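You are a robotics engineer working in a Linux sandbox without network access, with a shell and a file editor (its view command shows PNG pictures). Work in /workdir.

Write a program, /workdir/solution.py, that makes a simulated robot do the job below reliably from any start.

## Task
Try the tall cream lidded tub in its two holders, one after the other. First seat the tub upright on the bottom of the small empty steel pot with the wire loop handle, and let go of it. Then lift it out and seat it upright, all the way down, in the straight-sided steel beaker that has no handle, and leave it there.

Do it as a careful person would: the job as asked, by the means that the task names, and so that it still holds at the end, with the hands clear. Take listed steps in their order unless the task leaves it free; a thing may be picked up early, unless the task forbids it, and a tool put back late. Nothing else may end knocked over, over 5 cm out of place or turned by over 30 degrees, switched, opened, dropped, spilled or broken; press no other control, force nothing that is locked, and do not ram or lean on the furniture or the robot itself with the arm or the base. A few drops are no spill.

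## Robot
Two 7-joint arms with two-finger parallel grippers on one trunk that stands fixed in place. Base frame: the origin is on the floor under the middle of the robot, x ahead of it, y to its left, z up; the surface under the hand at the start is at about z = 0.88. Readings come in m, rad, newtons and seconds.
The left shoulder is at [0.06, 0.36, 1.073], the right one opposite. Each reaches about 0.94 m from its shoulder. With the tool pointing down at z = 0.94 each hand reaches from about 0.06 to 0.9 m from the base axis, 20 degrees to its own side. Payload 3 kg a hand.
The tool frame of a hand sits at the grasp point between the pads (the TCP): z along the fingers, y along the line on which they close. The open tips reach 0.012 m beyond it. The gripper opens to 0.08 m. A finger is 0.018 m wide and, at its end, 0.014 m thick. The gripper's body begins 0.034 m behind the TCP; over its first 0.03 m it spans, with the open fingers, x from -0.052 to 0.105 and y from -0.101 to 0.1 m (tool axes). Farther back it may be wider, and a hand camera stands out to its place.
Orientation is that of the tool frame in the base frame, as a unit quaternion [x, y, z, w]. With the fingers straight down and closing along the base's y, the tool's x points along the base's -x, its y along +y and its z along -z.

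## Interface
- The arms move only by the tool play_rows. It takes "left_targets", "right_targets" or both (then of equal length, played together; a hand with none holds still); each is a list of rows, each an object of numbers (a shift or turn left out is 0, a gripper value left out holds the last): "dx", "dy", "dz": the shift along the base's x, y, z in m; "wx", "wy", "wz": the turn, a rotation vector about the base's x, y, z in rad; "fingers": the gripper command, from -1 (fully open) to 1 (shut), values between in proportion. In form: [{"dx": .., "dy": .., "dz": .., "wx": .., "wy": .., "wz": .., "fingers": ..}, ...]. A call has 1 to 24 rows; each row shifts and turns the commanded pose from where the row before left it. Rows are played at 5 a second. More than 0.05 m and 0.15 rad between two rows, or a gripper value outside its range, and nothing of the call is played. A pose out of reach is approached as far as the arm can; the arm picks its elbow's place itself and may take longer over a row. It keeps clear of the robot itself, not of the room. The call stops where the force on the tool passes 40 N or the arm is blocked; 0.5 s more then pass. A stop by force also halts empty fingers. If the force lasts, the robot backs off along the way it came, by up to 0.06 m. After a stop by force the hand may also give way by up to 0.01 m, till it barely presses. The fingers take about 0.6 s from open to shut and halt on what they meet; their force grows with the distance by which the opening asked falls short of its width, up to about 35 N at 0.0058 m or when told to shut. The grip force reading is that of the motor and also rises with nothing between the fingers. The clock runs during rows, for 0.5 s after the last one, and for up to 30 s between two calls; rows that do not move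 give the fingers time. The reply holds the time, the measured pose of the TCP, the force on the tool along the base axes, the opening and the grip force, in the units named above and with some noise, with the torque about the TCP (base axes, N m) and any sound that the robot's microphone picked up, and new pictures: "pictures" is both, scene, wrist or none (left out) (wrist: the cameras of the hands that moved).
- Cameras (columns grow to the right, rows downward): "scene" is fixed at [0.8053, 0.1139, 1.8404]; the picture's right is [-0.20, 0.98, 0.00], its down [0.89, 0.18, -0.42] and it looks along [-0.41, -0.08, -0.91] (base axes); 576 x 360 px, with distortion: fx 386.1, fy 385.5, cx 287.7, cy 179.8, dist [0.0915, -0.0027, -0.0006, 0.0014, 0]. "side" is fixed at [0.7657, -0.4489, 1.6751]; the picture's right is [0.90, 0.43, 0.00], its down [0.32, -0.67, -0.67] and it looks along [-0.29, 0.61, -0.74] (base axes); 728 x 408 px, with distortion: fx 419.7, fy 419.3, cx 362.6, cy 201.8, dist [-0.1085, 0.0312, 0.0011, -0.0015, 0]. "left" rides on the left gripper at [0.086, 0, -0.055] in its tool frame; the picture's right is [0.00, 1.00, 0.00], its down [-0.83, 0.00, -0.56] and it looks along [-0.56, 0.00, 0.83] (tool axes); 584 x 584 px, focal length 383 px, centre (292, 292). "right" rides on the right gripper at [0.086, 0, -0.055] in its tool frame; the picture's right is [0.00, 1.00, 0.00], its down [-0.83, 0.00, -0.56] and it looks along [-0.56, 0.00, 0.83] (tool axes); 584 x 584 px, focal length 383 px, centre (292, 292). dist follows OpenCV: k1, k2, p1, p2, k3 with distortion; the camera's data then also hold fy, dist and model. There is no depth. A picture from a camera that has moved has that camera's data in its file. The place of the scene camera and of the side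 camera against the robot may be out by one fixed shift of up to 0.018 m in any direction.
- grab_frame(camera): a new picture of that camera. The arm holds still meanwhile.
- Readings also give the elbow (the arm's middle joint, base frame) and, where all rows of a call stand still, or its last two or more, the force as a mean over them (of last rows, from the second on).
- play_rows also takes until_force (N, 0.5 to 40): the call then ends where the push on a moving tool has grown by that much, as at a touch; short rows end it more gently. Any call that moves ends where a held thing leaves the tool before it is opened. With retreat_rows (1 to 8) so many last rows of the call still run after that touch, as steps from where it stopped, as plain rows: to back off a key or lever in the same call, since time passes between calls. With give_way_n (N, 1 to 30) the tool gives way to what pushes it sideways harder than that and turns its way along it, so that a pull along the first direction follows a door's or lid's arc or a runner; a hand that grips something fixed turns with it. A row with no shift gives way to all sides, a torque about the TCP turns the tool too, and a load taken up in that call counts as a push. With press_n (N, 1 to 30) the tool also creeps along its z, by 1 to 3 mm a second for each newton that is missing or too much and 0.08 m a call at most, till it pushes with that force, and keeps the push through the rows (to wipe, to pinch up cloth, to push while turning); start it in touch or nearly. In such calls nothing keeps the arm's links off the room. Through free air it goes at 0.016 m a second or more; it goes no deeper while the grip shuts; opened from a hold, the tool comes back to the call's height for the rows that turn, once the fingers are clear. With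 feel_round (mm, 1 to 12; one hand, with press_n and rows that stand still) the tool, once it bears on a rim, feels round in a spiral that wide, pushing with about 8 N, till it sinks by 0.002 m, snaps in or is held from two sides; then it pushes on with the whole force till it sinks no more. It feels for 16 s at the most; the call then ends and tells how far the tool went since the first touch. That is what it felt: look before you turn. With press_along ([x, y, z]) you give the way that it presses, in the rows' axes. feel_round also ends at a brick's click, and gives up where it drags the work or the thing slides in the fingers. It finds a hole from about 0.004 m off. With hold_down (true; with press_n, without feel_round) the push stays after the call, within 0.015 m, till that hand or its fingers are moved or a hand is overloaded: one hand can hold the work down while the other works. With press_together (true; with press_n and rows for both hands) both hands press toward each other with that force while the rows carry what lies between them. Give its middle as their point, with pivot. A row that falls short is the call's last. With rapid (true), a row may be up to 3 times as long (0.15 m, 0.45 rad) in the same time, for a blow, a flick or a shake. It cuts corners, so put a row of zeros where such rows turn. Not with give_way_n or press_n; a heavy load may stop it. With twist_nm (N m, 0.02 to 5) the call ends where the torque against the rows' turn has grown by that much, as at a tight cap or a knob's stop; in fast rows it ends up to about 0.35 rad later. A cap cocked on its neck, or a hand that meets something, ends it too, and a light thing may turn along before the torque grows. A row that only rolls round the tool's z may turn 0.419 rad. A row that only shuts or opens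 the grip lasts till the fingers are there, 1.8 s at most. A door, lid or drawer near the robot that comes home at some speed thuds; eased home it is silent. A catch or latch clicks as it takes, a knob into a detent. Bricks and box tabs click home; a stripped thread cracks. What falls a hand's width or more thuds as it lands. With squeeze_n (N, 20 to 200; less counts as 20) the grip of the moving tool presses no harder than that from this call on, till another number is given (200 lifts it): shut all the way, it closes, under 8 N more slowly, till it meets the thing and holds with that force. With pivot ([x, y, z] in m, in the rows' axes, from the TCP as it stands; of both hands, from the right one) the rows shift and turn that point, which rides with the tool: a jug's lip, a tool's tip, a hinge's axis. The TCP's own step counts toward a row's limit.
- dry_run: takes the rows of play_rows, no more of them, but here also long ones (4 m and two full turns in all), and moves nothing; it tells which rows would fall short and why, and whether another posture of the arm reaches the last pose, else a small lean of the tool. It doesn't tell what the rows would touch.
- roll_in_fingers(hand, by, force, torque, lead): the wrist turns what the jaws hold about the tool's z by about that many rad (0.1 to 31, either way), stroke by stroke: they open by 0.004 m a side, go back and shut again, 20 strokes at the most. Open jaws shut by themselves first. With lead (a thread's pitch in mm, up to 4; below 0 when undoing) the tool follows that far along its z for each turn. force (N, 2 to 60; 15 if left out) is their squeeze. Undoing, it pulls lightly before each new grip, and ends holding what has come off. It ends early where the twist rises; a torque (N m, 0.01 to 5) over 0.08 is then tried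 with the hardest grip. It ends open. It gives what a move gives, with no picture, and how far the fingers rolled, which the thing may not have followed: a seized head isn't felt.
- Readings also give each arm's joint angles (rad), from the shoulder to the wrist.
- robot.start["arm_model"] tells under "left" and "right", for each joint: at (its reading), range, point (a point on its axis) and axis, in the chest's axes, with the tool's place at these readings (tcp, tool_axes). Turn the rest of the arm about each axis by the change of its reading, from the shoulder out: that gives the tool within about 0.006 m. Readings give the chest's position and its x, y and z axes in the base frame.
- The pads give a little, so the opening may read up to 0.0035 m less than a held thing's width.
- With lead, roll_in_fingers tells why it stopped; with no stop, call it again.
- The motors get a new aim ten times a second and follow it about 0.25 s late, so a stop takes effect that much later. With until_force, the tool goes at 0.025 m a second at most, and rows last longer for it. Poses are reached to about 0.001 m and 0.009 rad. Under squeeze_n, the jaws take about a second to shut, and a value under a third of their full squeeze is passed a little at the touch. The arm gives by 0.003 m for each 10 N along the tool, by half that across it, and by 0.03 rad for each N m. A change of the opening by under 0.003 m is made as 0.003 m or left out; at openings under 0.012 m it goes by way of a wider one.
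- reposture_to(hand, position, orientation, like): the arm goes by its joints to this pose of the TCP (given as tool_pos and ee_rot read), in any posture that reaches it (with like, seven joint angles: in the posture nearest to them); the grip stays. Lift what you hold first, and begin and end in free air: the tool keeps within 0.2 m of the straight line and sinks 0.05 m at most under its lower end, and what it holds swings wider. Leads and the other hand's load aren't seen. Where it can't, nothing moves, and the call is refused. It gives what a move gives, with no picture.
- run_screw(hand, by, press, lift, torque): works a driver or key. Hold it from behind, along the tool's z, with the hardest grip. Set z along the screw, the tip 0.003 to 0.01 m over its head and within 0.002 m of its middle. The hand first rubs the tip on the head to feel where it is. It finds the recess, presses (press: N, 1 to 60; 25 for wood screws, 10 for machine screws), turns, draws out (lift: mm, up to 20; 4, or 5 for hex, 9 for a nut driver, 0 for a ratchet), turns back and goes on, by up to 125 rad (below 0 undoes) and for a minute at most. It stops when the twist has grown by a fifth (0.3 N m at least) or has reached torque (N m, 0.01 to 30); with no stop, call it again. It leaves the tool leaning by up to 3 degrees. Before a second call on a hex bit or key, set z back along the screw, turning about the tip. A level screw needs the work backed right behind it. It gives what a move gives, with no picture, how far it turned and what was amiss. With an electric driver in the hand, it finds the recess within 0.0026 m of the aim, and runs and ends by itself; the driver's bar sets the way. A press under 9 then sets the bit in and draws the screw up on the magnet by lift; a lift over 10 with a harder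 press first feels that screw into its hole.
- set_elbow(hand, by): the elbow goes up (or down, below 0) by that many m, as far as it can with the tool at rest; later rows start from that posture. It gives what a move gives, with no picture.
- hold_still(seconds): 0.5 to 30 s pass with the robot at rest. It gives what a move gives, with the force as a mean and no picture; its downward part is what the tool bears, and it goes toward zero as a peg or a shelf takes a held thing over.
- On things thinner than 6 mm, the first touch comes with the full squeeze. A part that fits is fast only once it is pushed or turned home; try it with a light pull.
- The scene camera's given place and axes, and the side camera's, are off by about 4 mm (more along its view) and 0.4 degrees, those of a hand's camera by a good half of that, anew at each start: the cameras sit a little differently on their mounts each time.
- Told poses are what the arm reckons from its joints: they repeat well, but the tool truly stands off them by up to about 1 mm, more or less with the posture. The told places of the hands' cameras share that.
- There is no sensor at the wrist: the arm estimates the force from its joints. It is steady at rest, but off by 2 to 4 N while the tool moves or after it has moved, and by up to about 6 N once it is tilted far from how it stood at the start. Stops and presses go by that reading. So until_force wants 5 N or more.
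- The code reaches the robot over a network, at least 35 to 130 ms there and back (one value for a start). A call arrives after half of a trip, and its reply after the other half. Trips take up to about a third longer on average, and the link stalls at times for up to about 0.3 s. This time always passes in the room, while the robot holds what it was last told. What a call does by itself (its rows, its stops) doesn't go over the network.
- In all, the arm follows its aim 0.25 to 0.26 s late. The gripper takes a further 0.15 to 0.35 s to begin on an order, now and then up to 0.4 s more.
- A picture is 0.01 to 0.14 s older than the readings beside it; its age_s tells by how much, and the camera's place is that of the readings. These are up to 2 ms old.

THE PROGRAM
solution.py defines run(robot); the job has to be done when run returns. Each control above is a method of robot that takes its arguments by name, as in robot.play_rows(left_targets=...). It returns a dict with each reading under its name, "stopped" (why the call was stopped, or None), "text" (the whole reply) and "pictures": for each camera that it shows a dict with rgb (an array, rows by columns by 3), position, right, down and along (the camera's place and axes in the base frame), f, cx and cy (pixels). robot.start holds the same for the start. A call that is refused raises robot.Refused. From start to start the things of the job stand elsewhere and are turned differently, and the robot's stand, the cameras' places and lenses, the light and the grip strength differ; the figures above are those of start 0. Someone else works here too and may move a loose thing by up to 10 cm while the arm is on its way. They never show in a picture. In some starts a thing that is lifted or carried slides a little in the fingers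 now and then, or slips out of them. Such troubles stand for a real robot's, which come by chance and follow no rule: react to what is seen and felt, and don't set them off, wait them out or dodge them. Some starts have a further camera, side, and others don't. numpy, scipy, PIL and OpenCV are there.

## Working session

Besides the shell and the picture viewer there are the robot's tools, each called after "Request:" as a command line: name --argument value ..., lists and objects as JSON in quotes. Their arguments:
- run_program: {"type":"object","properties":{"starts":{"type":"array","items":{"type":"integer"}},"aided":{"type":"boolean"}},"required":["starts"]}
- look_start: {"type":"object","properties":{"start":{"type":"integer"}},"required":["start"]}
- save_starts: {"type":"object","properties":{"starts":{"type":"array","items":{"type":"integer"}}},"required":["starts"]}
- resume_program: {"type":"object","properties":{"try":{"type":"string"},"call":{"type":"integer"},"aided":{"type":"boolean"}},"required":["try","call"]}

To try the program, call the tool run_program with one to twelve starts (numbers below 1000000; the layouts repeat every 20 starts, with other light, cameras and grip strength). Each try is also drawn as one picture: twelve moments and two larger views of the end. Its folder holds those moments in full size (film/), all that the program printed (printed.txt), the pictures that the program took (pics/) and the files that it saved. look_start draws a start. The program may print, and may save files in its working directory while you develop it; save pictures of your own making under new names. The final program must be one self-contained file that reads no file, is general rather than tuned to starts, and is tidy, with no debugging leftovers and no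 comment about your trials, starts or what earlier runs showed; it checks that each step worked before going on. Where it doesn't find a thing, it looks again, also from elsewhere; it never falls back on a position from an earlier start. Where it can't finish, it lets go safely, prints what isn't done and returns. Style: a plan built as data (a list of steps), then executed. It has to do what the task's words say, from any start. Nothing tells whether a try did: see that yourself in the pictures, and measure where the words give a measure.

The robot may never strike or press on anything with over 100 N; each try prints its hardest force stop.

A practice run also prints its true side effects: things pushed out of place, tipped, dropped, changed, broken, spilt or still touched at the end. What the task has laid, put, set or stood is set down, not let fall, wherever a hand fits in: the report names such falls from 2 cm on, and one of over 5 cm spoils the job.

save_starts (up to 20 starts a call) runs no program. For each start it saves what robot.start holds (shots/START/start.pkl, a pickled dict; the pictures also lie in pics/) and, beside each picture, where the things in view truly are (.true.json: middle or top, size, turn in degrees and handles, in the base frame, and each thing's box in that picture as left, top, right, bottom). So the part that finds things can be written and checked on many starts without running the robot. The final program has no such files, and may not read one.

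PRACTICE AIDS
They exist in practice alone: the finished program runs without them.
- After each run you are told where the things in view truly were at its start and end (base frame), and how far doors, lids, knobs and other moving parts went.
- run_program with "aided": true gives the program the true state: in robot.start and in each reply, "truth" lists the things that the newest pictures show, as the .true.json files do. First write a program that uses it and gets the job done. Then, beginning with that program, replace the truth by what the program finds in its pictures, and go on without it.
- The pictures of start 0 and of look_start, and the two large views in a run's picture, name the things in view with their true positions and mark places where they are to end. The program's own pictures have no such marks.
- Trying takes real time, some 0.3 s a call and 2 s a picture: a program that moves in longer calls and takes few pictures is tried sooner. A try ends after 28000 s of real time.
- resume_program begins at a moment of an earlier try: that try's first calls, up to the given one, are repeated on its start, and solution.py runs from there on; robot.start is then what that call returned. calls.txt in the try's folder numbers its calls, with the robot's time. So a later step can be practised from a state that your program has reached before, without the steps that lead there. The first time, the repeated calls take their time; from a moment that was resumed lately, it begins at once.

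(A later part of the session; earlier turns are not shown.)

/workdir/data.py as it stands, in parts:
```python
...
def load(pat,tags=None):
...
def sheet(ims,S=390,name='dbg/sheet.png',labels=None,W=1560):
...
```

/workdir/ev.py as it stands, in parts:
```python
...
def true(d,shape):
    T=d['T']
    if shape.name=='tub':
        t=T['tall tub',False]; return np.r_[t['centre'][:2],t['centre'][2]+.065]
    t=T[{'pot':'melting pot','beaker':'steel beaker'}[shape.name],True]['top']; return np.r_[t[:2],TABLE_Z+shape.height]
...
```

```bash
cd /workdir; ls; cat vis.py
```

```text
aided.py
data.py
dbg
ev.py
ev2.py
geo.py
geo2.py
lib0.py
mont.py
pics
prof.py
runs
sheet.py
shots
solution.py
start0
summ.py
vis.py
zoom.py
from dataclasses import dataclass

import cv2
import numpy as np
from scipy.spatial.transform import Rotation as Rot

TABLE_Z = 0.88
UP = np.array([0.0, 0.0, 1.0])


# ---------------------------------------------------------------- the things

@dataclass(frozen=True)
class Shape:
    """A round thing. Depths run down its axis from the middle of its top."""
    name: str
    height: float
    rings: tuple        # its edges: (radius, depth, the part that shows)
    wall: tuple = ()    # its side: (radius, depth) at the upper and at the lower end
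    seat: float = 0.0   # how far over the table the tub's foot rests in it

    @property
    def radius(self):
        return self.rings[0][0]


TUB = Shape("tub", 0.126,
            rings=((0.0337, 0.0, "top"), (0.0284, 0.0, "top"), (0.0277, 0.0024, "far"),
                   (0.0337, 0.0098, "near"), (0.0291, 0.126, "near")),
            wall=((0.0306, 0.0098), (0.0291, 0.126)))
POT = Shape("pot", 0.057, rings=((0.0497, 0.0, "top"), (0.0446, 0.0024, "top")), seat=0.004)
BEAKER = Shape("beaker", 0.074, rings=((0.0376, 0.0, "top"), (0.0342, 0.0577, "near")),
               wall=((0.0376, 0.0), (0.0346, 0.057)), seat=0.016)


def unit(v):
    return v / (np.linalg.norm(v, axis=-1, keepdims=True) + 1e-12)


def grid(*ranges):
    return np.stack(np.meshgrid(*ranges, indexing="ij"), axis=-1).reshape(-1, len(ranges))


def span(half, step):
    return np.arange(-half, half + step / 2, step)


@dataclass
class Placed:
    """A shape with the middle of its top and its axis (foot to top), in the base frame."""
    shape: Shape
    top: np.ndarray
    axis: np.ndarray
    support: float = 0.0    # the share of its outline that the picture bears out

    @property
    def foot(self):
        return self.top - self.shape.height * self.axis

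    @property
    def tilt(self):
        return np.arccos(np.clip(self.axis[2], -1, 1))

    def spokes(self, eye, count=72):
        """Unit vectors all round the axis, the first of them toward the eye."""
        off = eye - self.top
        toward = unit(off - (off @ self.axis) * self.axis + 1e-9)
        turn = np.linspace(0, 2 * np.pi, count, endpoint=False)[:, None]
        return np.cos(turn) * toward + np.sin(turn) * np.cross(self.axis, toward)

    def hides(self, eye, points, margin):
        """Which points the eye sees only through a slice of this thing, grown by the margin."""
        if not self.shape.wall:
            return np.zeros(len(points), bool)
        slices = np.vstack([(self.shape.radius, 0.0), (self.shape.radius, self.shape.wall[0][1]),
                            np.linspace(*self.shape.wall, 30)])
        radius, depth = slices.T[:, :, None]
        rays = points - eye
        part = ((self.top - eye) @ self.axis - depth) / (rays @ self.axis + 1e-9)
        off = eye + part[..., None] * rays - self.top + depth[..., None] * self.axis
        return np.any((part > 0) & (part < 0.99) & (np.linalg.norm(off, axis=-1) < radius + margin), axis=0)

    def outline(self, eye):
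        """Points on the edges that the eye sees, and the edges' directions there."""
        spokes = self.spokes(eye)
        facing = spokes @ (eye - self.top)
        from_above = (eye - self.top) @ self.axis > 0
        points, tangents = [], []
        for radius, depth, part in self.shape.rings:
            ring = self.top - depth * self.axis + radius * spokes
            if part == "far":
                keep = (facing < 0) & from_above
            elif part == "top" and from_above:
                keep = np.ones(len(ring), bool)
            else:
                keep = (facing > radius) & ~self.hides(eye, ring, -0.0005)
                if part == "top" and radius < self.shape.radius:
                    continue
            points.append(ring[keep])
            tangents.append(np.cross(self.axis, spokes[keep]))
        if self.shape.wall and facing[0] > 1.1 * self.shape.radius:
            radius, depth = np.linspace(*self.shape.wall, 26)[1:-1].T[:, :, None]
            cos = radius / facing[0]
            for side in (1, -1):
                out = cos * spokes[0] + side * np.sqrt(1 - cos ** 2) * np.cross(self.axis, spokes[0])
                line = self.top - depth * self.axis + radius * out
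                keep = ~self.hides(eye, line, -0.0005)
                points.append(line[keep])
                tangents.append(np.tile(unit(line[-1] - line[0]), (keep.sum(), 1)))
        return np.concatenate(points), np.concatenate(tangents)


# ---------------------------------------------------------------- seeing

def blur(image, sigma):
    return cv2.GaussianBlur(image, (0, 0), sigma)


def sample(image, pixels):
    """The image's values at an array of (column, row) places."""
    places = pixels.reshape(-1, pixels.shape[-2], 2).astype(np.float32)
    values = cv2.remap(image, places, None, cv2.INTER_LINEAR, borderMode=cv2.BORDER_REPLICATE)
    return values.reshape(pixels.shape[:-1] + image.shape[2:])


def edge_field(colour):
    """Edge strength times (cos, sin) of twice the edge's direction; soft shading counts little."""
    gx = cv2.Sobel(colour, cv2.CV_32F, 1, 0) / 8
    gy = cv2.Sobel(colour, cv2.CV_32F, 0, 1) / 8
    xx, yy, xy = (gx * gx).sum(2), (gy * gy).sum(2), (gx * gy).sum(2)
    scale = xx + yy + blur(xx + yy, 3.0) + 8.0
    return np.dstack([xx - yy, 2 * xy]) * (1.4 / scale[..., None])


class View:
    """One picture of a hand's camera, as log lightness, warmth and greenness, and its edges."""

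    def __init__(self, picture, shift=0.0):
        self.eye = np.asarray(picture["position"], float) + shift
        self.axes = np.array([picture["right"], picture["down"], picture["along"]], float)
        self.focal = picture["f"]
        self.centre = np.array([picture["cx"], picture["cy"]]) - 0.5
        rgb = picture["rgb"].astype(np.float32) + 12
        self.size = np.array(rgb.shape[1::-1])
        red, green, blue = np.log(blur(rgb, 1.3)).transpose(2, 0, 1)
        light = np.log(blur(rgb.mean(2), 0.8))
        self.colour = np.dstack([light, red - blue, green - (red + blue) / 2])
        steps = np.abs(cv2.Sobel(self.colour, cv2.CV_32F, 1, 0) / 8)[light >= np.median(light)]
        self.grain = np.maximum(1.5 * np.median(steps, axis=0), (0.003, 0.001, 0.001)).astype(np.float32)
        self.edges = edge_field(self.colour / self.grain)
        self.blocker = None     # the tub, where it stands in the way

    def project(self, points):
        local = (points - self.eye) @ self.axes.T
        return self.centre + self.focal * local[..., :2] / np.maximum(local[..., 2:], 1e-3)

    def inside(self, pixels):
        return np.all((pixels > 2) & (pixels < self.size - 3), axis=-1)

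    def shows(self, points):
        seen = self.inside(self.project(points))
        return seen if self.blocker is None else seen & ~self.blocker.hides(self.eye, points, 0.001)

    def edge_across(self, pixels, normals):
        """How clear an edge the picture has across these normals at these pixels, up to about 1."""
        field = sample(self.edges, pixels)
        nx, ny = normals[..., 0], normals[..., 1]
        return (field[..., 0] * (nx * nx - ny * ny) + field[..., 1] * 2 * nx * ny) * self.inside(pixels)

    def outline(self, thing):
        """The thing's outline where it is in view: its points, and its normals in the picture."""
        points, tangents = thing.outline(self.eye)
        keep = self.shows(points)
        along = unit(self.project(points + 1e-4 * tangents) - self.project(points))[keep]
        return points[keep], along[:, ::-1] * (-1, 1)

    def ring_colour(self, thing, radius):
        """The colours along a circle on the thing's top; NaN where it is out of view."""
        points = thing.top + radius * thing.spokes(self.eye)
        return np.where(self.shows(points)[:, None], sample(self.colour, self.project(points)), np.nan)


MIN_POINTS = 20


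def shifted_to_edges(view, thing, shifts):
    """The thing, moved by that one of the shifts which lays its outline best on edges."""
    points, normals = view.outline(thing)
    if len(points) < MIN_POINTS:
        return thing
    score = view.edge_across(view.project(points + shifts[:, None]), normals).mean(1)
    return Placed(thing.shape, thing.top + shifts[np.argmax(score)], thing.axis, score.max())


def nearest_edges(view, pixels, normals, reach):
    """For each pixel the offset along its normal to the best edge near by, and that edge's strength."""
    part = span(1.4, 0.07)
    offsets = reach[:, None] * part
    strength = view.edge_across(pixels[:, None] + offsets[..., None] * normals[:, None], normals[:, None])
    peak = (strength >= np.roll(strength, 1, 1)) & (strength >= np.roll(strength, -1, 1))
    peak[:, [0, -1]] = False
    strength = np.maximum(strength * peak, 0)
    best = np.arange(len(pixels)), np.argmax(strength * np.exp(-part ** 2 / 2), axis=1)
    return offsets[best], strength[best]


def fit(view, thing, free):
    """Pulls the outline onto the edges. free: which of x, y, z and the turns about them may change."""
    thing, free = Placed(thing.shape, thing.top.copy(), thing.axis.copy()), list(free)
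    for wide in (4, 3, 2, 2, 1.5, 1.5):
        points, normals = view.outline(thing)
        if len(points) < MIN_POINTS:
            return thing
        pixels = view.project(points)
        slack = np.hypot(1, 0.0004 * view.focal / ((points - view.eye) @ view.axes[2]))
        offset, strength = nearest_edges(view, pixels, normals, wide * slack)
        moves = list(np.eye(3)) + [10 * np.cross(axis, points - thing.top) for axis in np.eye(3)]
        slope = np.stack([((view.project(points + 1e-4 * moves[i]) - pixels) * normals).sum(1) / 1e-4
                          for i in free], axis=1)
        step = np.zeros(6)
        for _ in range(4):
            miss = (offset - slope @ step[free]) / (0.4 * wide * slack)
            weighed = slope.T * (strength / slack) ** 2 / (1 + miss ** 2)
            step[free] = np.linalg.solve(weighed @ slope + 1e4 * np.eye(len(free)), weighed @ offset)
        thing.top += step[:3]
        thing.axis = Rot.from_rotvec(10 * step[3:]).apply(thing.axis)
    thing.support = np.mean(np.minimum(strength / 0.8, 1) * (np.abs(offset) <= 1.25 * slack))
    return thing


def rim_places(view, shape, top_z, centre, half, count):
    """The places within half (x, y) of the centre where the picture is most like the shape's rim."""
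    pitch, reach = 0.001, shape.radius + 0.004
    xs, ys = centre[0] + span(half[0] + reach, pitch), centre[1] + span(half[1] + reach, pitch)
    pixels = view.project(grid(xs, ys, [top_z])).reshape(len(xs), len(ys), 2)
    edges = edge_field(blur(sample(view.colour, pixels) / view.grain, 0.6)) * view.inside(pixels)[..., None]
    across, down = np.meshgrid(span(reach, pitch), span(reach, pitch))
    ring = sum(np.exp(-0.5 * ((np.hypot(across, down) - radius) / 0.0007) ** 2)
               for radius, _, part in shape.rings if part == "top")
    twice = 2 * np.arctan2(down, across)
    score = sum(cv2.filter2D(edges[..., i], -1, (ring * wave(twice) / ring.sum()).astype(np.float32),
                             borderType=cv2.BORDER_CONSTANT) for i, wave in enumerate((np.cos, np.sin)))
    near = (np.abs(xs - centre[0]) <= half[0])[:, None] & (np.abs(ys - centre[1]) <= half[1])
    rows, columns = np.nonzero((score == cv2.dilate(score, np.ones((9, 9)))) & near & (score > 0.1))
    best = np.argsort(-score[rows, columns])[:count]
    return [np.array([xs[rows[i]], ys[columns[i]], top_z]) for i in best]
```

```bash
cd /workdir; cat aided.py; echo ------; cat data.py; echo ------; cat summ.py; echo -----; cat ev.py; echo -----; cat ev2.py
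```

```text
import numpy as np, pickle, cv2
from scipy.spatial.transform import Rotation as Rot
DOWN=Rot.from_quat([0,1,0,0])
SH={'left':np.array([.06,.36]),'right':np.array([.06,-.36])}
SG={'left':1,'right':-1}
def att(yaw=0,lean=0):
    return Rot.from_euler('z',yaw)*Rot.from_euler('y',-lean)*DOWN
def az(h,p): d=p[:2]-SH[h]; return np.arctan2(d[1],d[0])
def ahead(h,p): a=az(h,p); return np.array([np.cos(a),np.sin(a),0])
KEYS=['dx','dy','dz','wx','wy','wz']
class B:
    def __init__(s,robot):
        s.r=robot; s.last=robot.start; s.log=[]; s.truth={}; s.held=False; s.note(robot.start,'start')
        s.aim={h:s.pose(h) for h in SH}
    def note(s,r,tag=''):
        s.last={**s.last,**r}
        for t in r.get('truth',[]):
            k=t['name'],'top' in t
            if k in s.truth and 'centre' in t and t['name'] in('tall tub','steel beaker','melting pot','clean paper cup','kitchen timer') and not(s.held and t['name']=='tall tub'):
                d=np.array(t['centre'])-s.truth[k]['centre']
                if np.linalg.norm(d)>0.0035: print('  MOVED',t['name'],d.round(3),'yaw',t['yaw']-s.truth[k]['yaw'],'at',tag,s.last['time_s'])
            s.truth[k]=t
        if r.get('pictures'):
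            s.log.append(dict(tag=tag,pictures=r['pictures'],truth=list(s.truth.values()),read={k:v for k,v in s.last.items() if k not in('pictures','text','truth','arm_model')}))
        return r
    def pose(s,h): return np.array(s.last[h+'_tool_pos']),Rot.from_quat(s.last[h+'_ee_rot'])
    def delta(s,a,b): return np.r_[np.array(b[0])-a[0],(b[1]*a[1].inv()).as_rotvec()]
    def go(s,goals,step=0.04,tag='',**k):
        D={h:s.delta(s.aim[h],g) for h,g in goals.items()}
        n=max(1,max(int(np.ceil(max(np.linalg.norm(d[:3])/step,np.linalg.norm(d[3:])/0.13))) for d in D.values()))
        for i in range(0,n,24):
            r=s.note(s.r.play_rows(**{h+'_targets':[dict(zip(KEYS,map(float,d/n)))]*min(24,n-i) for h,d in D.items()},**k),tag)
            if r['stopped']:
                if 'as much as was asked' not in r['stopped']: print('STOP',tag,r['stopped'])
                break
        for h,g in goals.items():
            e=s.delta(s.pose(h),g)
            off=np.linalg.norm(e[:3])>0.004 or np.linalg.norm(e[3:])>0.03
            if off and not r['stopped']: print('OFF',tag,e.round(4),r['text'][-300:])
            s.aim[h]=s.pose(h) if r['stopped'] or off else (np.array(g[0]),g[1])
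        return r
    def move(s,h,p,R=None,**k): return s.go({h:(np.array(p),s.aim[h][1] if R is None else R)},**k)
    def grip(s,h,f,**k): return s.note(s.r.play_rows(**{h+'_targets':[{'fingers':f},{}]},**k),'grip')
    def look(s,c,tag=''): return s.note(s.r.grab_frame(camera=c),tag)
    def reach(s,h,poses):
        a=s.aim[h]; rows=[]
        for p in poses: rows.append(dict(zip(KEYS,map(float,s.delta(a,p))))); a=p
        return 'every row' in s.r.dry_run(**{h+'_targets':rows})['text']
    def at(s,n):
        if n=='tub': t=s.truth['tall tub',False]; return np.r_[t['centre'][:2],t['centre'][2]+0.065]
        return np.array(s.truth[{'pot':'melting pot','beaker':'steel beaker'}[n],True]['top'])
    def inhand(s,h,tag):
        p,R=s.pose(h); t=s.truth['tall tub',False]
        rel=s.at('tub')-p
        if tag=='shut': s.rel0=rel
        if np.linalg.norm(rel-s.rel0)<0.0025 and t['tilt']<2: return
        s.rel0=rel
        print('  ',tag,s.last['time_s'],'rel',(s.at('tub')-p).round(4),'tilt',t['tilt'],'w',s.last[h+'_width'],s.last[h+'_gripper_force'],'F',s.last[h+'_wrist_force'])
def park(h): return np.array([0.30,0.55*SG[h],1.25]),att(0.3*SG[h])
def carry(b,name,busy):
    tub,hold=b.at('tub'),b.at(name)
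    best=None
    for lean in(0,0.13,0.26):
        for h in sorted(SH,key=lambda h:max(np.linalg.norm(p[:2]-SH[h]) for p in(tub,hold))):
            if h!=busy and busy: 
                continue
            if b.reach(h,[(np.r_[p[:2],1.10]+0.005*ahead(h,p),att(az(h,p),lean)) for p in(tub,hold)]): best=h,lean; break
        if best: break
    if not best:
        if busy: b.go({busy:park(busy)},tag='park'); return carry(b,name,None)
        print('NO REACH'); return None
    h,lean=best
    H=0.025-0.015*lean
    if name=='pot':
        b.move(h,np.r_[tub[:2],1.15]-0.04*ahead(h,tub),att(az(h,tub),lean),tag='tubfar'); b.look(h,'tubfar')
    for i in range(3):
        tub=b.at('tub')
        b.move(h,tub+[0,0,0.05],att(az(h,tub),lean),tag='tubnear'); b.look(h,'tubnear')
        if np.linalg.norm(tub-b.at('tub'))<0.002: break
    r=b.move(h,tub-[0,0,H],step=0.01,until_force=6,tag='descend')
    if r['stopped']: print('TOUCH on descent',b.pose(h)[0]); return h
    b.grip(h,1); b.inhand(h,'shut'); b.held=True
    b.move(h,np.r_[tub[:2],1.09],step=0.02,tag='lift'); b.inhand(h,'lift')
    for i in range(3):
        hold=b.at(name)
        b.move(h,np.r_[hold[:2],1.09],att(az(h,hold),lean),step=0.025,tag='carry'); b.look(h,'over_'+name); b.inhand(h,'over')
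        if np.linalg.norm(hold-b.at(name))<0.002: break
    if b.last[h+'_width']<0.05:
        print('LOST',b.truth['tall tub',False]); b.look('scene','lost'); return h
    rel=b.at('tub')-b.pose(h)[0]; foot={'pot':0.884,'beaker':0.896}[name]
    seat=np.r_[hold[:2],foot+0.126]-rel
    b.move(h,np.r_[seat[:2],1.09],tag='align')
    r=b.move(h,seat-[0,0,0.008],step=0.005,until_force=6,tag='seat'); b.inhand(h,'seat')
    b.held=False
    rel=b.at('tub')-b.pose(h)[0]
    b.grip(h,-0.62)
    if rel[2]<H-0.003: b.move(h,b.aim[h][0]-[0,0,H-rel[2]],step=0.005,tag='sink')
    b.grip(h,-1); b.inhand(h,'open')
    b.move(h,np.r_[seat[:2],1.09],step=0.02,tag='rise'); b.look(h,'in_'+name)
    t=b.truth['tall tub',False]; print('R',name,h,lean,(b.at('tub')-b.at(name)).round(3),t['tilt'],t['foot_top_z'])
    return h
def run(robot):
    b=B(robot)
    try:
        b.go({h:(np.array([0.47,0.21*SG[h],1.32]),att(0,-0.17)) for h in SH},tag='survey')
        b.look('left','survey'); b.look('right','survey')
        b.go({h:park(h) for h in SH},tag='park'); b.look('scene','parked')
        h=carry(b,'pot',None)
        if h: h=carry(b,'beaker',h)
        if h: b.move(h,b.aim[h][0]+[-0.05,0,0.08],tag='end')
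    finally:
        pickle.dump(b.log,open('log.pkl','wb'))
------
import pickle,glob,numpy as np,cv2
def load(pat,tags=None):
    out=[]
    for d in sorted(sum([glob.glob('runs/'+p) for p in pat.split(',')],[])):
        try: L=pickle.load(open(d+'/log.pkl','rb'))
        except Exception: continue
        for e in L:
            if tags and e['tag'] not in tags: continue
            for c,p in e['pictures'].items():
                T={(t['name'],'top' in t):t for t in (e.get('truth') or [])}
                out.append(dict(run=d[5:],tag=e['tag'],cam=c,pic=p,T=T,read=e['read']))
    return out
def sheet(ims,S=390,name='dbg/sheet.png',labels=None,W=1560):
    n=W//S; o=[]
    for i,im in enumerate(ims):
        im=cv2.resize(im,(S,S),interpolation=cv2.INTER_AREA if im.shape[0]>S else cv2.INTER_CUBIC).copy()
        if labels: cv2.putText(im,labels[i],(5,16),0,.5,(255,0,0),1)
        o.append(im)
    while len(o)%n: o.append(np.zeros((S,S,3),np.uint8))
    cv2.imwrite(name,np.vstack([np.hstack(o[i:i+n]) for i in range(0,len(o),n)])[:,:,::-1])
------
import pickle,json,glob,sys
import numpy as np
def truth(s):
    th={}
    for f in glob.glob(f'shots/{s}/pics/*.true.json'):
        for t in json.load(open(f))['things']:
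            k=(t['name'],'top' in t)
            th.setdefault(k,t)
    return th
if __name__=='__main__':
  for s in range(20):
    d=pickle.load(open(f'shots/{s}/start.pkl','rb'))
    th=truth(s)
    tub=th['tall tub',False]['centre'];pot=th['melting pot',True];b=th['steel beaker',True]['top']
    print(s,list(d['pictures']),'tub',tub[:2],'pot',pot['top'],pot['yaw'],'beak',b,'cup',th.get(('clean paper cup',False),{}).get('centre'),d['pictures']['scene']['position'],d['pictures']['scene']['f'])
    sh={'L':np.array([.06,.36]),'R':np.array([.06,-.36])}
    print('    ',{k:[round(float(np.linalg.norm(np.array(p[:2])-v)),2) for p in (tub,pot['top'],b)] for k,v in sh.items()}, [k for k,t in th.items() if 'size' not in t and 'moves' not in t])
-----
from data import *
from vis import *
import sys,json,collections,time,warnings
warnings.simplefilter('ignore')
from summ import truth
def true(d,shape):
    T=d['T']
    if shape.name=='tub':
        t=T['tall tub',False]; return np.r_[t['centre'][:2],t['centre'][2]+.065]
    t=T[{'pot':'melting pot','beaker':'steel beaker'}[shape.name],True]['top']; return np.r_[t[:2],TABLE_Z+shape.height]
def shots():
    out=[]
    for p in sorted(glob.glob('shots/*')):
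        s=p.split('/')[1]; st=pickle.load(open(p+'/start.pkl','rb')); T=truth(s)
        for c in('left','right'): out.append(dict(run='shot'+s,tag='start',cam=c,pic=st['pictures'][c],T=T))
    return out
def draw(v,d,things,k=2):
    im=cv2.resize(d['pic']['rgb'],None,fx=k,fy=k,interpolation=cv2.INTER_CUBIC)
    for t in things:
        for u in v.project(v.outline(t)[0]): cv2.circle(im,tuple(int(a) for a in (u+.5)*k),1,(255,0,0),-1)
    return im
if __name__=='__main__':
  R=[]
  for d in load('006*,007*',['survey','tubfar'])+shots():
    v=View(d['pic'])
    tp=grid(np.arange(.42,.68,.01),np.arange(-.45,.5,.01),[TABLE_Z]); c=sample(v.colour,v.project(tp))[v.shows(tp)]; tab=np.median(c,0) if len(c) else np.zeros(3)
    for s in (TUB,POT,BEAKER):
        tr=true(d,s); cup=d['T'].get(('clean paper cup',False),{}).get('centre',[9,9,9]); got=False
        for p in rim_places(v,s,TABLE_Z+s.height,(.58,0),(.28,.6),6):
            t=fit(v,Placed(s,p,UP),(0,1))
            rc=lambda r:v.ring_colour(t,r)
            vis=np.mean(np.isfinite(rc(s.radius)[:,0]))
            lab='true' if np.linalg.norm((t.top-tr)[:2])<.012 else 'cup' if np.linalg.norm((t.top-cup)[:2])<.02 else 'other'
            got|=lab=='true'
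            inner=np.vstack([rc(f*s.radius) for f in(.3,.5,.7)])-tab
            wall=rc(s.radius*.8)-tab
            ridge=rc(s.radius-.0016)[:,0]-(rc(s.radius-.006)[:,0]+rc(s.radius+.003)[:,0])/2
            R.append((s.name,lab,d['run'],d['tag'],d['cam'],t.top,t.support,vis,*np.nanmedian(inner,0),np.nanmedian(wall[:,0]),np.nanmedian(ridge),np.nanstd(inner[:,0])))
        tt=Placed(s,tr,UP); vis=np.mean(np.isfinite(v.ring_colour(tt,s.radius)[:,0]))
        if not got and vis>.6: print('miss',s.name,d['run'],d['tag'],d['cam'],round(vis,2),v.project(tr).round())
  pickle.dump(R,open('dbg/R.pkl','wb'))
-----
import pickle,numpy as np
R=pickle.load(open('dbg/R.pkl','rb')); np.set_printoptions(suppress=True,linewidth=200)
print('support vis light warm green wall ridge std')
for n in('tub','pot','beaker'):
  for lab in('true','cup','other'):
    a=np.array([r[6:] for r in R if r[0]==n and r[1]==lab and r[7]>.6 and (lab=='true' or r[6]>.4)])
    if len(a): print(n,lab,len(a)); print(np.percentile(a,[0,5,50,95,100],axis=0).round(2))
```

```bash
cd /workdir; python - <<'E'
import re
s=open('ev.py').read()
s=s.replace("        tr=true(d,s); cup","        try: tr=true(d,s)\n        except KeyError: tr=np.array([9,9,9.])\n        cup")
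open('ev.py','w').write(s)
E
time python ev.py; python ev2.py
```

```text
miss tub 006_start0 survey right 1.0 [481. 400.]
miss pot shot27 start right 0.69 [558. 356.]
support vis light warm green wall ridge std
tub true 79
[[ 0.32  0.61 -0.04  0.05  0.01 -0.13 -0.12  0.02]
 [ 0.42  0.8   0.02  0.07  0.01 -0.05  0.07  0.02]
 [ 0.82  1.    0.08  0.1   0.02  0.    0.11  0.03]
 [ 0.93  1.    0.14  0.12  0.02  0.08  0.18  0.04]
 [ 0.95  1.    0.19  0.12  0.02  0.11  0.27  0.18]]
tub other 70
[[ 0.4   0.74 -0.81 -0.01 -0.01 -0.93 -0.61  0.07]
 [ 0.4   1.   -0.69 -0.01 -0.01 -0.89 -0.37  0.07]
 [ 0.42  1.   -0.47  0.06  0.03 -0.49 -0.    0.16]
 [ 0.54  1.   -0.02  0.13  0.04 -0.14  0.29  0.45]
 [ 0.57  1.    0.02  0.15  0.04 -0.12  0.33  0.53]]
pot true 54
[[ 0.31  0.64 -0.81  0.09  0.03 -0.98 -0.01  0.2 ]
 [ 0.5   0.75 -0.7   0.09  0.03 -0.92  0.17  0.24]
 [ 0.84  1.   -0.62  0.12  0.03 -0.78  0.35  0.36]
 [ 0.96  1.   -0.42  0.14  0.04 -0.62  0.59  0.5 ]
 [ 0.98  1.   -0.26  0.16  0.04 -0.32  0.65  0.55]]
pot other 64
[[ 0.4   0.61 -0.83 -0.02 -0.13 -0.86 -0.08  0.03]
 [ 0.4   0.77 -0.68 -0.01 -0.01 -0.73 -0.05  0.04]
 [ 0.44  1.   -0.04  0.07  0.02 -0.1   0.    0.08]
 [ 0.57  1.    0.13  0.12  0.03  0.1   0.04  0.26]
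 [ 0.58  1.    0.18  0.33  0.03  0.14  0.13  0.29]]
beaker true 77
[[ 0.35  0.61 -0.92  0.03  0.02 -0.89 -0.3   0.06]
 [ 0.59  0.68 -0.91  0.03  0.02 -0.87 -0.26  0.08]
 [ 0.77  1.   -0.8   0.04  0.03 -0.77 -0.16  0.11]
 [ 0.85  1.   -0.66  0.06  0.03 -0.68 -0.04  0.27]
 [ 0.95  1.   -0.54  0.07  0.03 -0.61 -0.    0.31]]
beaker cup 51
[[ 0.42  0.75 -0.63  0.05  0.03 -0.53 -0.17  0.12]
 [ 0.44  1.   -0.55  0.05  0.03 -0.49 -0.14  0.14]
 [ 0.52  1.   -0.46  0.05  0.03 -0.34 -0.04  0.2 ]
 [ 0.6   1.   -0.4   0.06  0.03 -0.24  0.08  0.25]
 [ 0.64  1.   -0.37  0.07  0.03 -0.22  0.19  0.27]]
beaker other 309
[[ 0.4   0.64 -1.62 -0.01 -0.47 -1.48 -0.33  0.02]
 [ 0.41  1.   -0.67 -0.01 -0.01 -0.86 -0.18  0.02]
 [ 0.48  1.   -0.36  0.09  0.02 -0.31 -0.    0.14]
 [ 0.7   1.    0.12  0.14  0.04  0.09  0.17  0.47]
 [ 0.85  1.    0.2   1.05  0.1   0.17  0.55  0.79]]
real	2m32.235s
user	2m48.722s
sys	0m3.794s
```

View /workdir/start0/pics/000_scene.png

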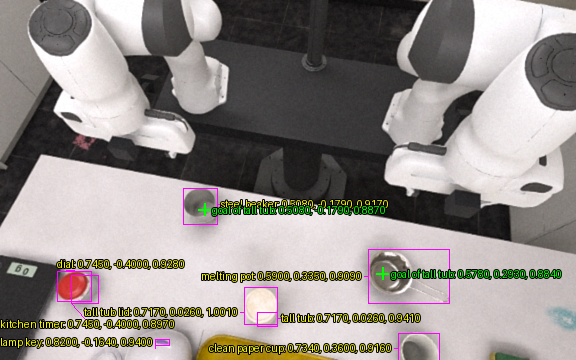

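```bash
cd /workdir; cat > ev3.py <<'E'
import pickle,numpy as np
R=pickle.load(open('dbg/R.pkl','rb')); np.set_printoptions(suppress=True,linewidth=200)
print('support vis light warm green wall ridge std')
def show(n,lab,cond):
    print('--',n,lab)
    for r in R:
        if r[0]==n and r[1]==lab and cond(*r[6:]): print(r[2],r[3],r[4],r[5][:2].round(3),np.array(r[6:]).round(2))
show('beaker','other',lambda s,v,l,w,g,wall,ri,sd: s>.45 and v>.35 and wall<-.55 and l<-.5 and w<.09 and abs(g)<.07)
show('beaker','true',lambda s,v,l,w,g,wall,ri,sd: v>.3 and (s<.62 or v<.6))
show('beaker','cup',lambda s,v,l,w,g,wall,ri,sd: v>.3 and wall<-.5)
show('pot','true',lambda s,v,l,w,g,wall,ri,sd: v>.3 and (s<.6 or ri<.15 or v<.6))
show('pot','other',lambda s,v,l,w,g,wall,ri,sd: v>.3 and s>.42 and l<-.2)
show('tub','true',lambda s,v,l,w,g,wall,ri,sd: v>.3 and (s<.55 or v<.6))
show('tub','other',lambda s,v,l,w,g,wall,ri,sd: v>.3 and s>.3 and l>-.15 and w>.04)
E
python ev3.py
```

```text
support vis light warm green wall ridge std
-- beaker other
006_start4 survey left [0.551 0.169] [ 0.57  1.   -0.54  0.08  0.03 -0.81 -0.11  0.47]
007_start17 survey right [ 0.421 -0.052] [ 0.58  1.   -0.65  0.08  0.03 -0.77 -0.13  0.26]
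007_start17 survey right [ 0.413 -0.047] [ 0.56  1.   -0.64  0.08  0.03 -0.78 -0.08  0.34]
007_start9 survey left [0.508 0.22 ] [ 0.55  1.   -0.53  0.08  0.03 -0.81 -0.15  0.38]
007_start9 survey left [0.513 0.221] [ 0.6   1.   -0.57  0.09  0.02 -0.82 -0.15  0.34]
007_start9 survey right [0.458 0.   ] [ 0.49  1.   -0.62  0.04  0.02 -0.69 -0.    0.17]
shot13 start left [0.839 0.385] [ 0.46  1.   -0.56  0.07  0.03 -0.59  0.26  0.25]
shot21 start left [0.508 0.205] [ 0.56  0.92 -0.63  0.08  0.03 -0.79  0.07  0.32]
shot29 start left [0.512 0.223] [ 0.47  1.   -0.58  0.08  0.03 -0.85 -0.19  0.3 ]
shot32 start left [0.843 0.439] [ 0.51  1.   -0.6   0.07  0.03 -0.59  0.17  0.16]
shot34 start right [ 0.657 -0.138] [ 0.78  1.   -0.8   0.05  0.03 -0.83 -0.14  0.08]
-- beaker true
006_start0 survey right [ 0.501 -0.179] [ 0.35  1.   -0.54  0.03  0.02 -0.62 -0.05  0.31]
006_start4 survey left [ 0.571 -0.139] [ 0.75  0.54 -0.91  0.05  0.03 -0.94 -0.34  0.08]
007_start10 survey left [ 0.608 -0.152] [ 0.77  0.56 -0.92  0.06  0.03 -0.94 -0.27  0.1 ]
007_start12 tubfar left [ 0.582 -0.089] [ 0.6   1.   -0.8   0.05  0.03 -0.76 -0.14  0.11]
007_start16 survey left [ 0.61 -0.07] [ 0.57  1.   -0.88  0.05  0.03 -0.77 -0.04  0.12]
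007_start16 tubfar left [ 0.606 -0.071] [ 0.54  1.   -0.81  0.05  0.02 -0.77 -0.    0.13]
007_start19 survey left [0.69  0.005] [ 0.6   1.   -0.91  0.05  0.03 -0.87 -0.01  0.1 ]
shot13 start right [ 0.484 -0.08 ] [ 0.75  0.51 -0.78  0.05  0.03 -0.8  -0.25  0.12]
shot20 start right [ 0.513 -0.179] [ 0.9   0.5  -0.7   0.04  0.02 -0.67 -0.27  0.11]
shot23 start right [ 0.505 -0.057] [ 0.61  0.71 -0.74  0.04  0.03 -0.72 -0.07  0.1 ]
shot26 start right [0.569 0.   ] [ 0.83  0.38 -0.76  0.04  0.03 -0.79 -0.35  0.05]
shot27 start right [ 0.655 -0.148] [ 0.58  1.   -0.79  0.04  0.03 -0.81 -0.04  0.07]
shot28 start right [ 0.559 -0.089] [ 0.76  0.56 -0.76  0.04  0.03 -0.72 -0.18  0.1 ]
shot31 start left [0.543 0.202] [ 0.6   1.   -0.83  0.06  0.03 -0.72 -0.07  0.16]
shot4 start right [ 0.578 -0.136] [ 0.77  0.54 -0.77  0.04  0.03 -0.81 -0.23  0.12]
shot7 start left [ 0.655 -0.143] [ 0.83  0.51 -0.86  0.05  0.02 -0.86 -0.21  0.05]
shot8 start right [ 0.56  -0.089] [ 0.77  0.46 -0.82  0.04  0.02 -0.77 -0.15  0.1 ]
-- beaker cup
shot1 start left [0.69  0.361] [ 0.55  0.75 -0.49  0.05  0.03 -0.53 -0.06  0.14]
shot39 start left [0.735 0.408] [ 0.45  1.   -0.63  0.07  0.03 -0.51  0.01  0.15]
-- pot true
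006_start3 survey right [0.635 0.177] [ 0.65  0.49 -0.7   0.12  0.03 -0.67  0.26  0.26]
006_start4 survey right [0.564 0.16 ] [ 0.73  0.47 -0.65  0.13  0.03 -0.68  0.25  0.33]
006_start7 survey left [0.745 0.12 ] [ 0.51  1.   -0.56  0.14  0.03 -0.36  0.26  0.38]
006_start7 survey right [0.75  0.123] [ 0.58  1.   -0.81  0.11  0.03 -0.73  0.16  0.21]
007_start15 survey left [0.708 0.184] [ 0.54  1.   -0.52  0.13  0.03 -0.66  0.34  0.39]
007_start15 survey right [0.708 0.178] [ 0.49  0.64 -0.7   0.12  0.03 -0.64  0.11  0.2 ]
shot1 start left [0.503 0.2  ] [ 0.34  0.6  -0.66  0.12  0.03 -0.71 -0.12  0.31]
shot13 start left [0.679 0.184] [ 0.58  1.   -0.59  0.13  0.03 -0.64  0.44  0.36]
shot14 start left [0.48  0.359] [ 0.86  0.5  -0.67  0.13  0.03 -0.89  0.16  0.19]
shot18 start left [0.496 0.254] [ 0.99  0.46 -0.6   0.11  0.03 -0.76  0.58  0.24]
shot27 start left [0.75  0.117] [ 0.49  1.   -0.46  0.14  0.04 -0.69  0.5   0.42]
shot30 start left [0.426 0.241] [ 1.    0.39 -0.69  0.12  0.03 -0.88  0.35  0.4 ]
shot32 start left [0.439 0.314] [ 1.    0.31 -0.8   0.12  0.03 -0.93  0.76  0.1 ]
shot35 start left [0.712 0.181] [ 0.58  1.   -0.64  0.12  0.03 -0.59  0.19  0.26]
shot38 start left [0.489 0.25 ] [ 0.98  0.33 -0.85  0.12  0.02 -0.92  0.57  0.09]
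shot5 start left [0.525 0.197] [ 0.31  1.   -0.62  0.12  0.03 -0.32 -0.01  0.29]
shot7 start left [0.742 0.121] [ 0.59  1.   -0.67  0.12  0.03 -0.65  0.48  0.26]
shot9 start left [0.518 0.217] [ 0.98  0.43 -0.53  0.08  0.03 -0.77  0.66  0.29]
-- pot other
006_start7 survey left [0.694 0.14 ] [ 0.42  1.   -0.4   0.04  0.01 -0.37  0.    0.29]
shot10 start left [0.847 0.456] [ 0.45  1.   -0.39  0.05  0.03 -0.73  0.01  0.22]
shot11 start left [0.816 0.457] [ 0.44  1.   -0.45  0.06  0.03 -0.47  0.01  0.16]
shot17 start left [0.804 0.412] [ 0.44  0.85 -0.49  0.05  0.03 -0.86 -0.01  0.23]
shot17 start left [0.797 0.411] [ 0.47  0.82 -0.49  0.05  0.03 -0.85  0.06  0.23]
shot27 start right [0.737 0.107] [ 0.55  0.76 -0.83  0.11  0.03 -0.73  0.13  0.19]
shot27 start right [0.737 0.107] [ 0.54  0.76 -0.83  0.11  0.03 -0.72  0.12  0.19]
shot32 start left [0.856 0.455] [ 0.43  1.   -0.55  0.06  0.03 -0.62  0.01  0.2 ]
shot34 start left [0.844 0.451] [ 0.42  1.   -0.38  0.06  0.03 -0.63  0.    0.26]
shot37 start left [0.792 0.409] [ 0.43  1.   -0.5   0.06  0.03 -0.77  0.    0.25]
shot38 start left [0.841 0.455] [ 0.42  1.   -0.41  0.05  0.03 -0.66 -0.    0.23]
-- tub true
006_start0 survey left [0.717 0.026] [0.42 1.   0.09 0.08 0.02 0.06 0.21 0.18]
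006_start0 tubfar left [0.725 0.026] [ 0.34  1.    0.1   0.07  0.02  0.09 -0.03  0.04]
shot0 start left [0.718 0.026] [0.49 1.   0.08 0.09 0.02 0.04 0.23 0.03]
shot0 start right [0.716 0.021] [0.41 1.   0.13 0.07 0.02 0.08 0.27 0.03]
shot19 start right [ 0.546 -0.231] [ 0.98  0.43 -0.12  0.14  0.02 -0.22  0.13  0.03]
shot20 start right [0.717 0.018] [ 0.37  0.71  0.08  0.12  0.02  0.03 -0.02  0.03]
shot30 start right [ 0.655 -0.301] [ 0.32  1.    0.07  0.11  0.02  0.03 -0.09  0.03]
shot7 start right [ 0.534 -0.296] [ 0.47  1.    0.1   0.1   0.01  0.06 -0.12  0.04]
-- tub other
```

```bash
cd /workdir; python - <<'E'
from data import *
D=load('007*')
import collections
print(collections.Counter(d['run'] for d in D))
r=D[0]['run']
E=[d for d in D if d['run']==r and d['cam'] in('left','right') and d['tag']!='start']
sheet([d['pic']['rgb'] for d in E],labels=[d['tag']+' '+d['cam'] for d in E])
E
```

```text
Counter({'007_start10': 14, '007_start11': 14, '007_start12': 14, '007_start13': 14, '007_start14': 14, '007_start15': 14, '007_start16': 14, '007_start17': 14, '007_start19': 14, '007_start6': 14, '007_start8': 14, '007_start9': 14})
```

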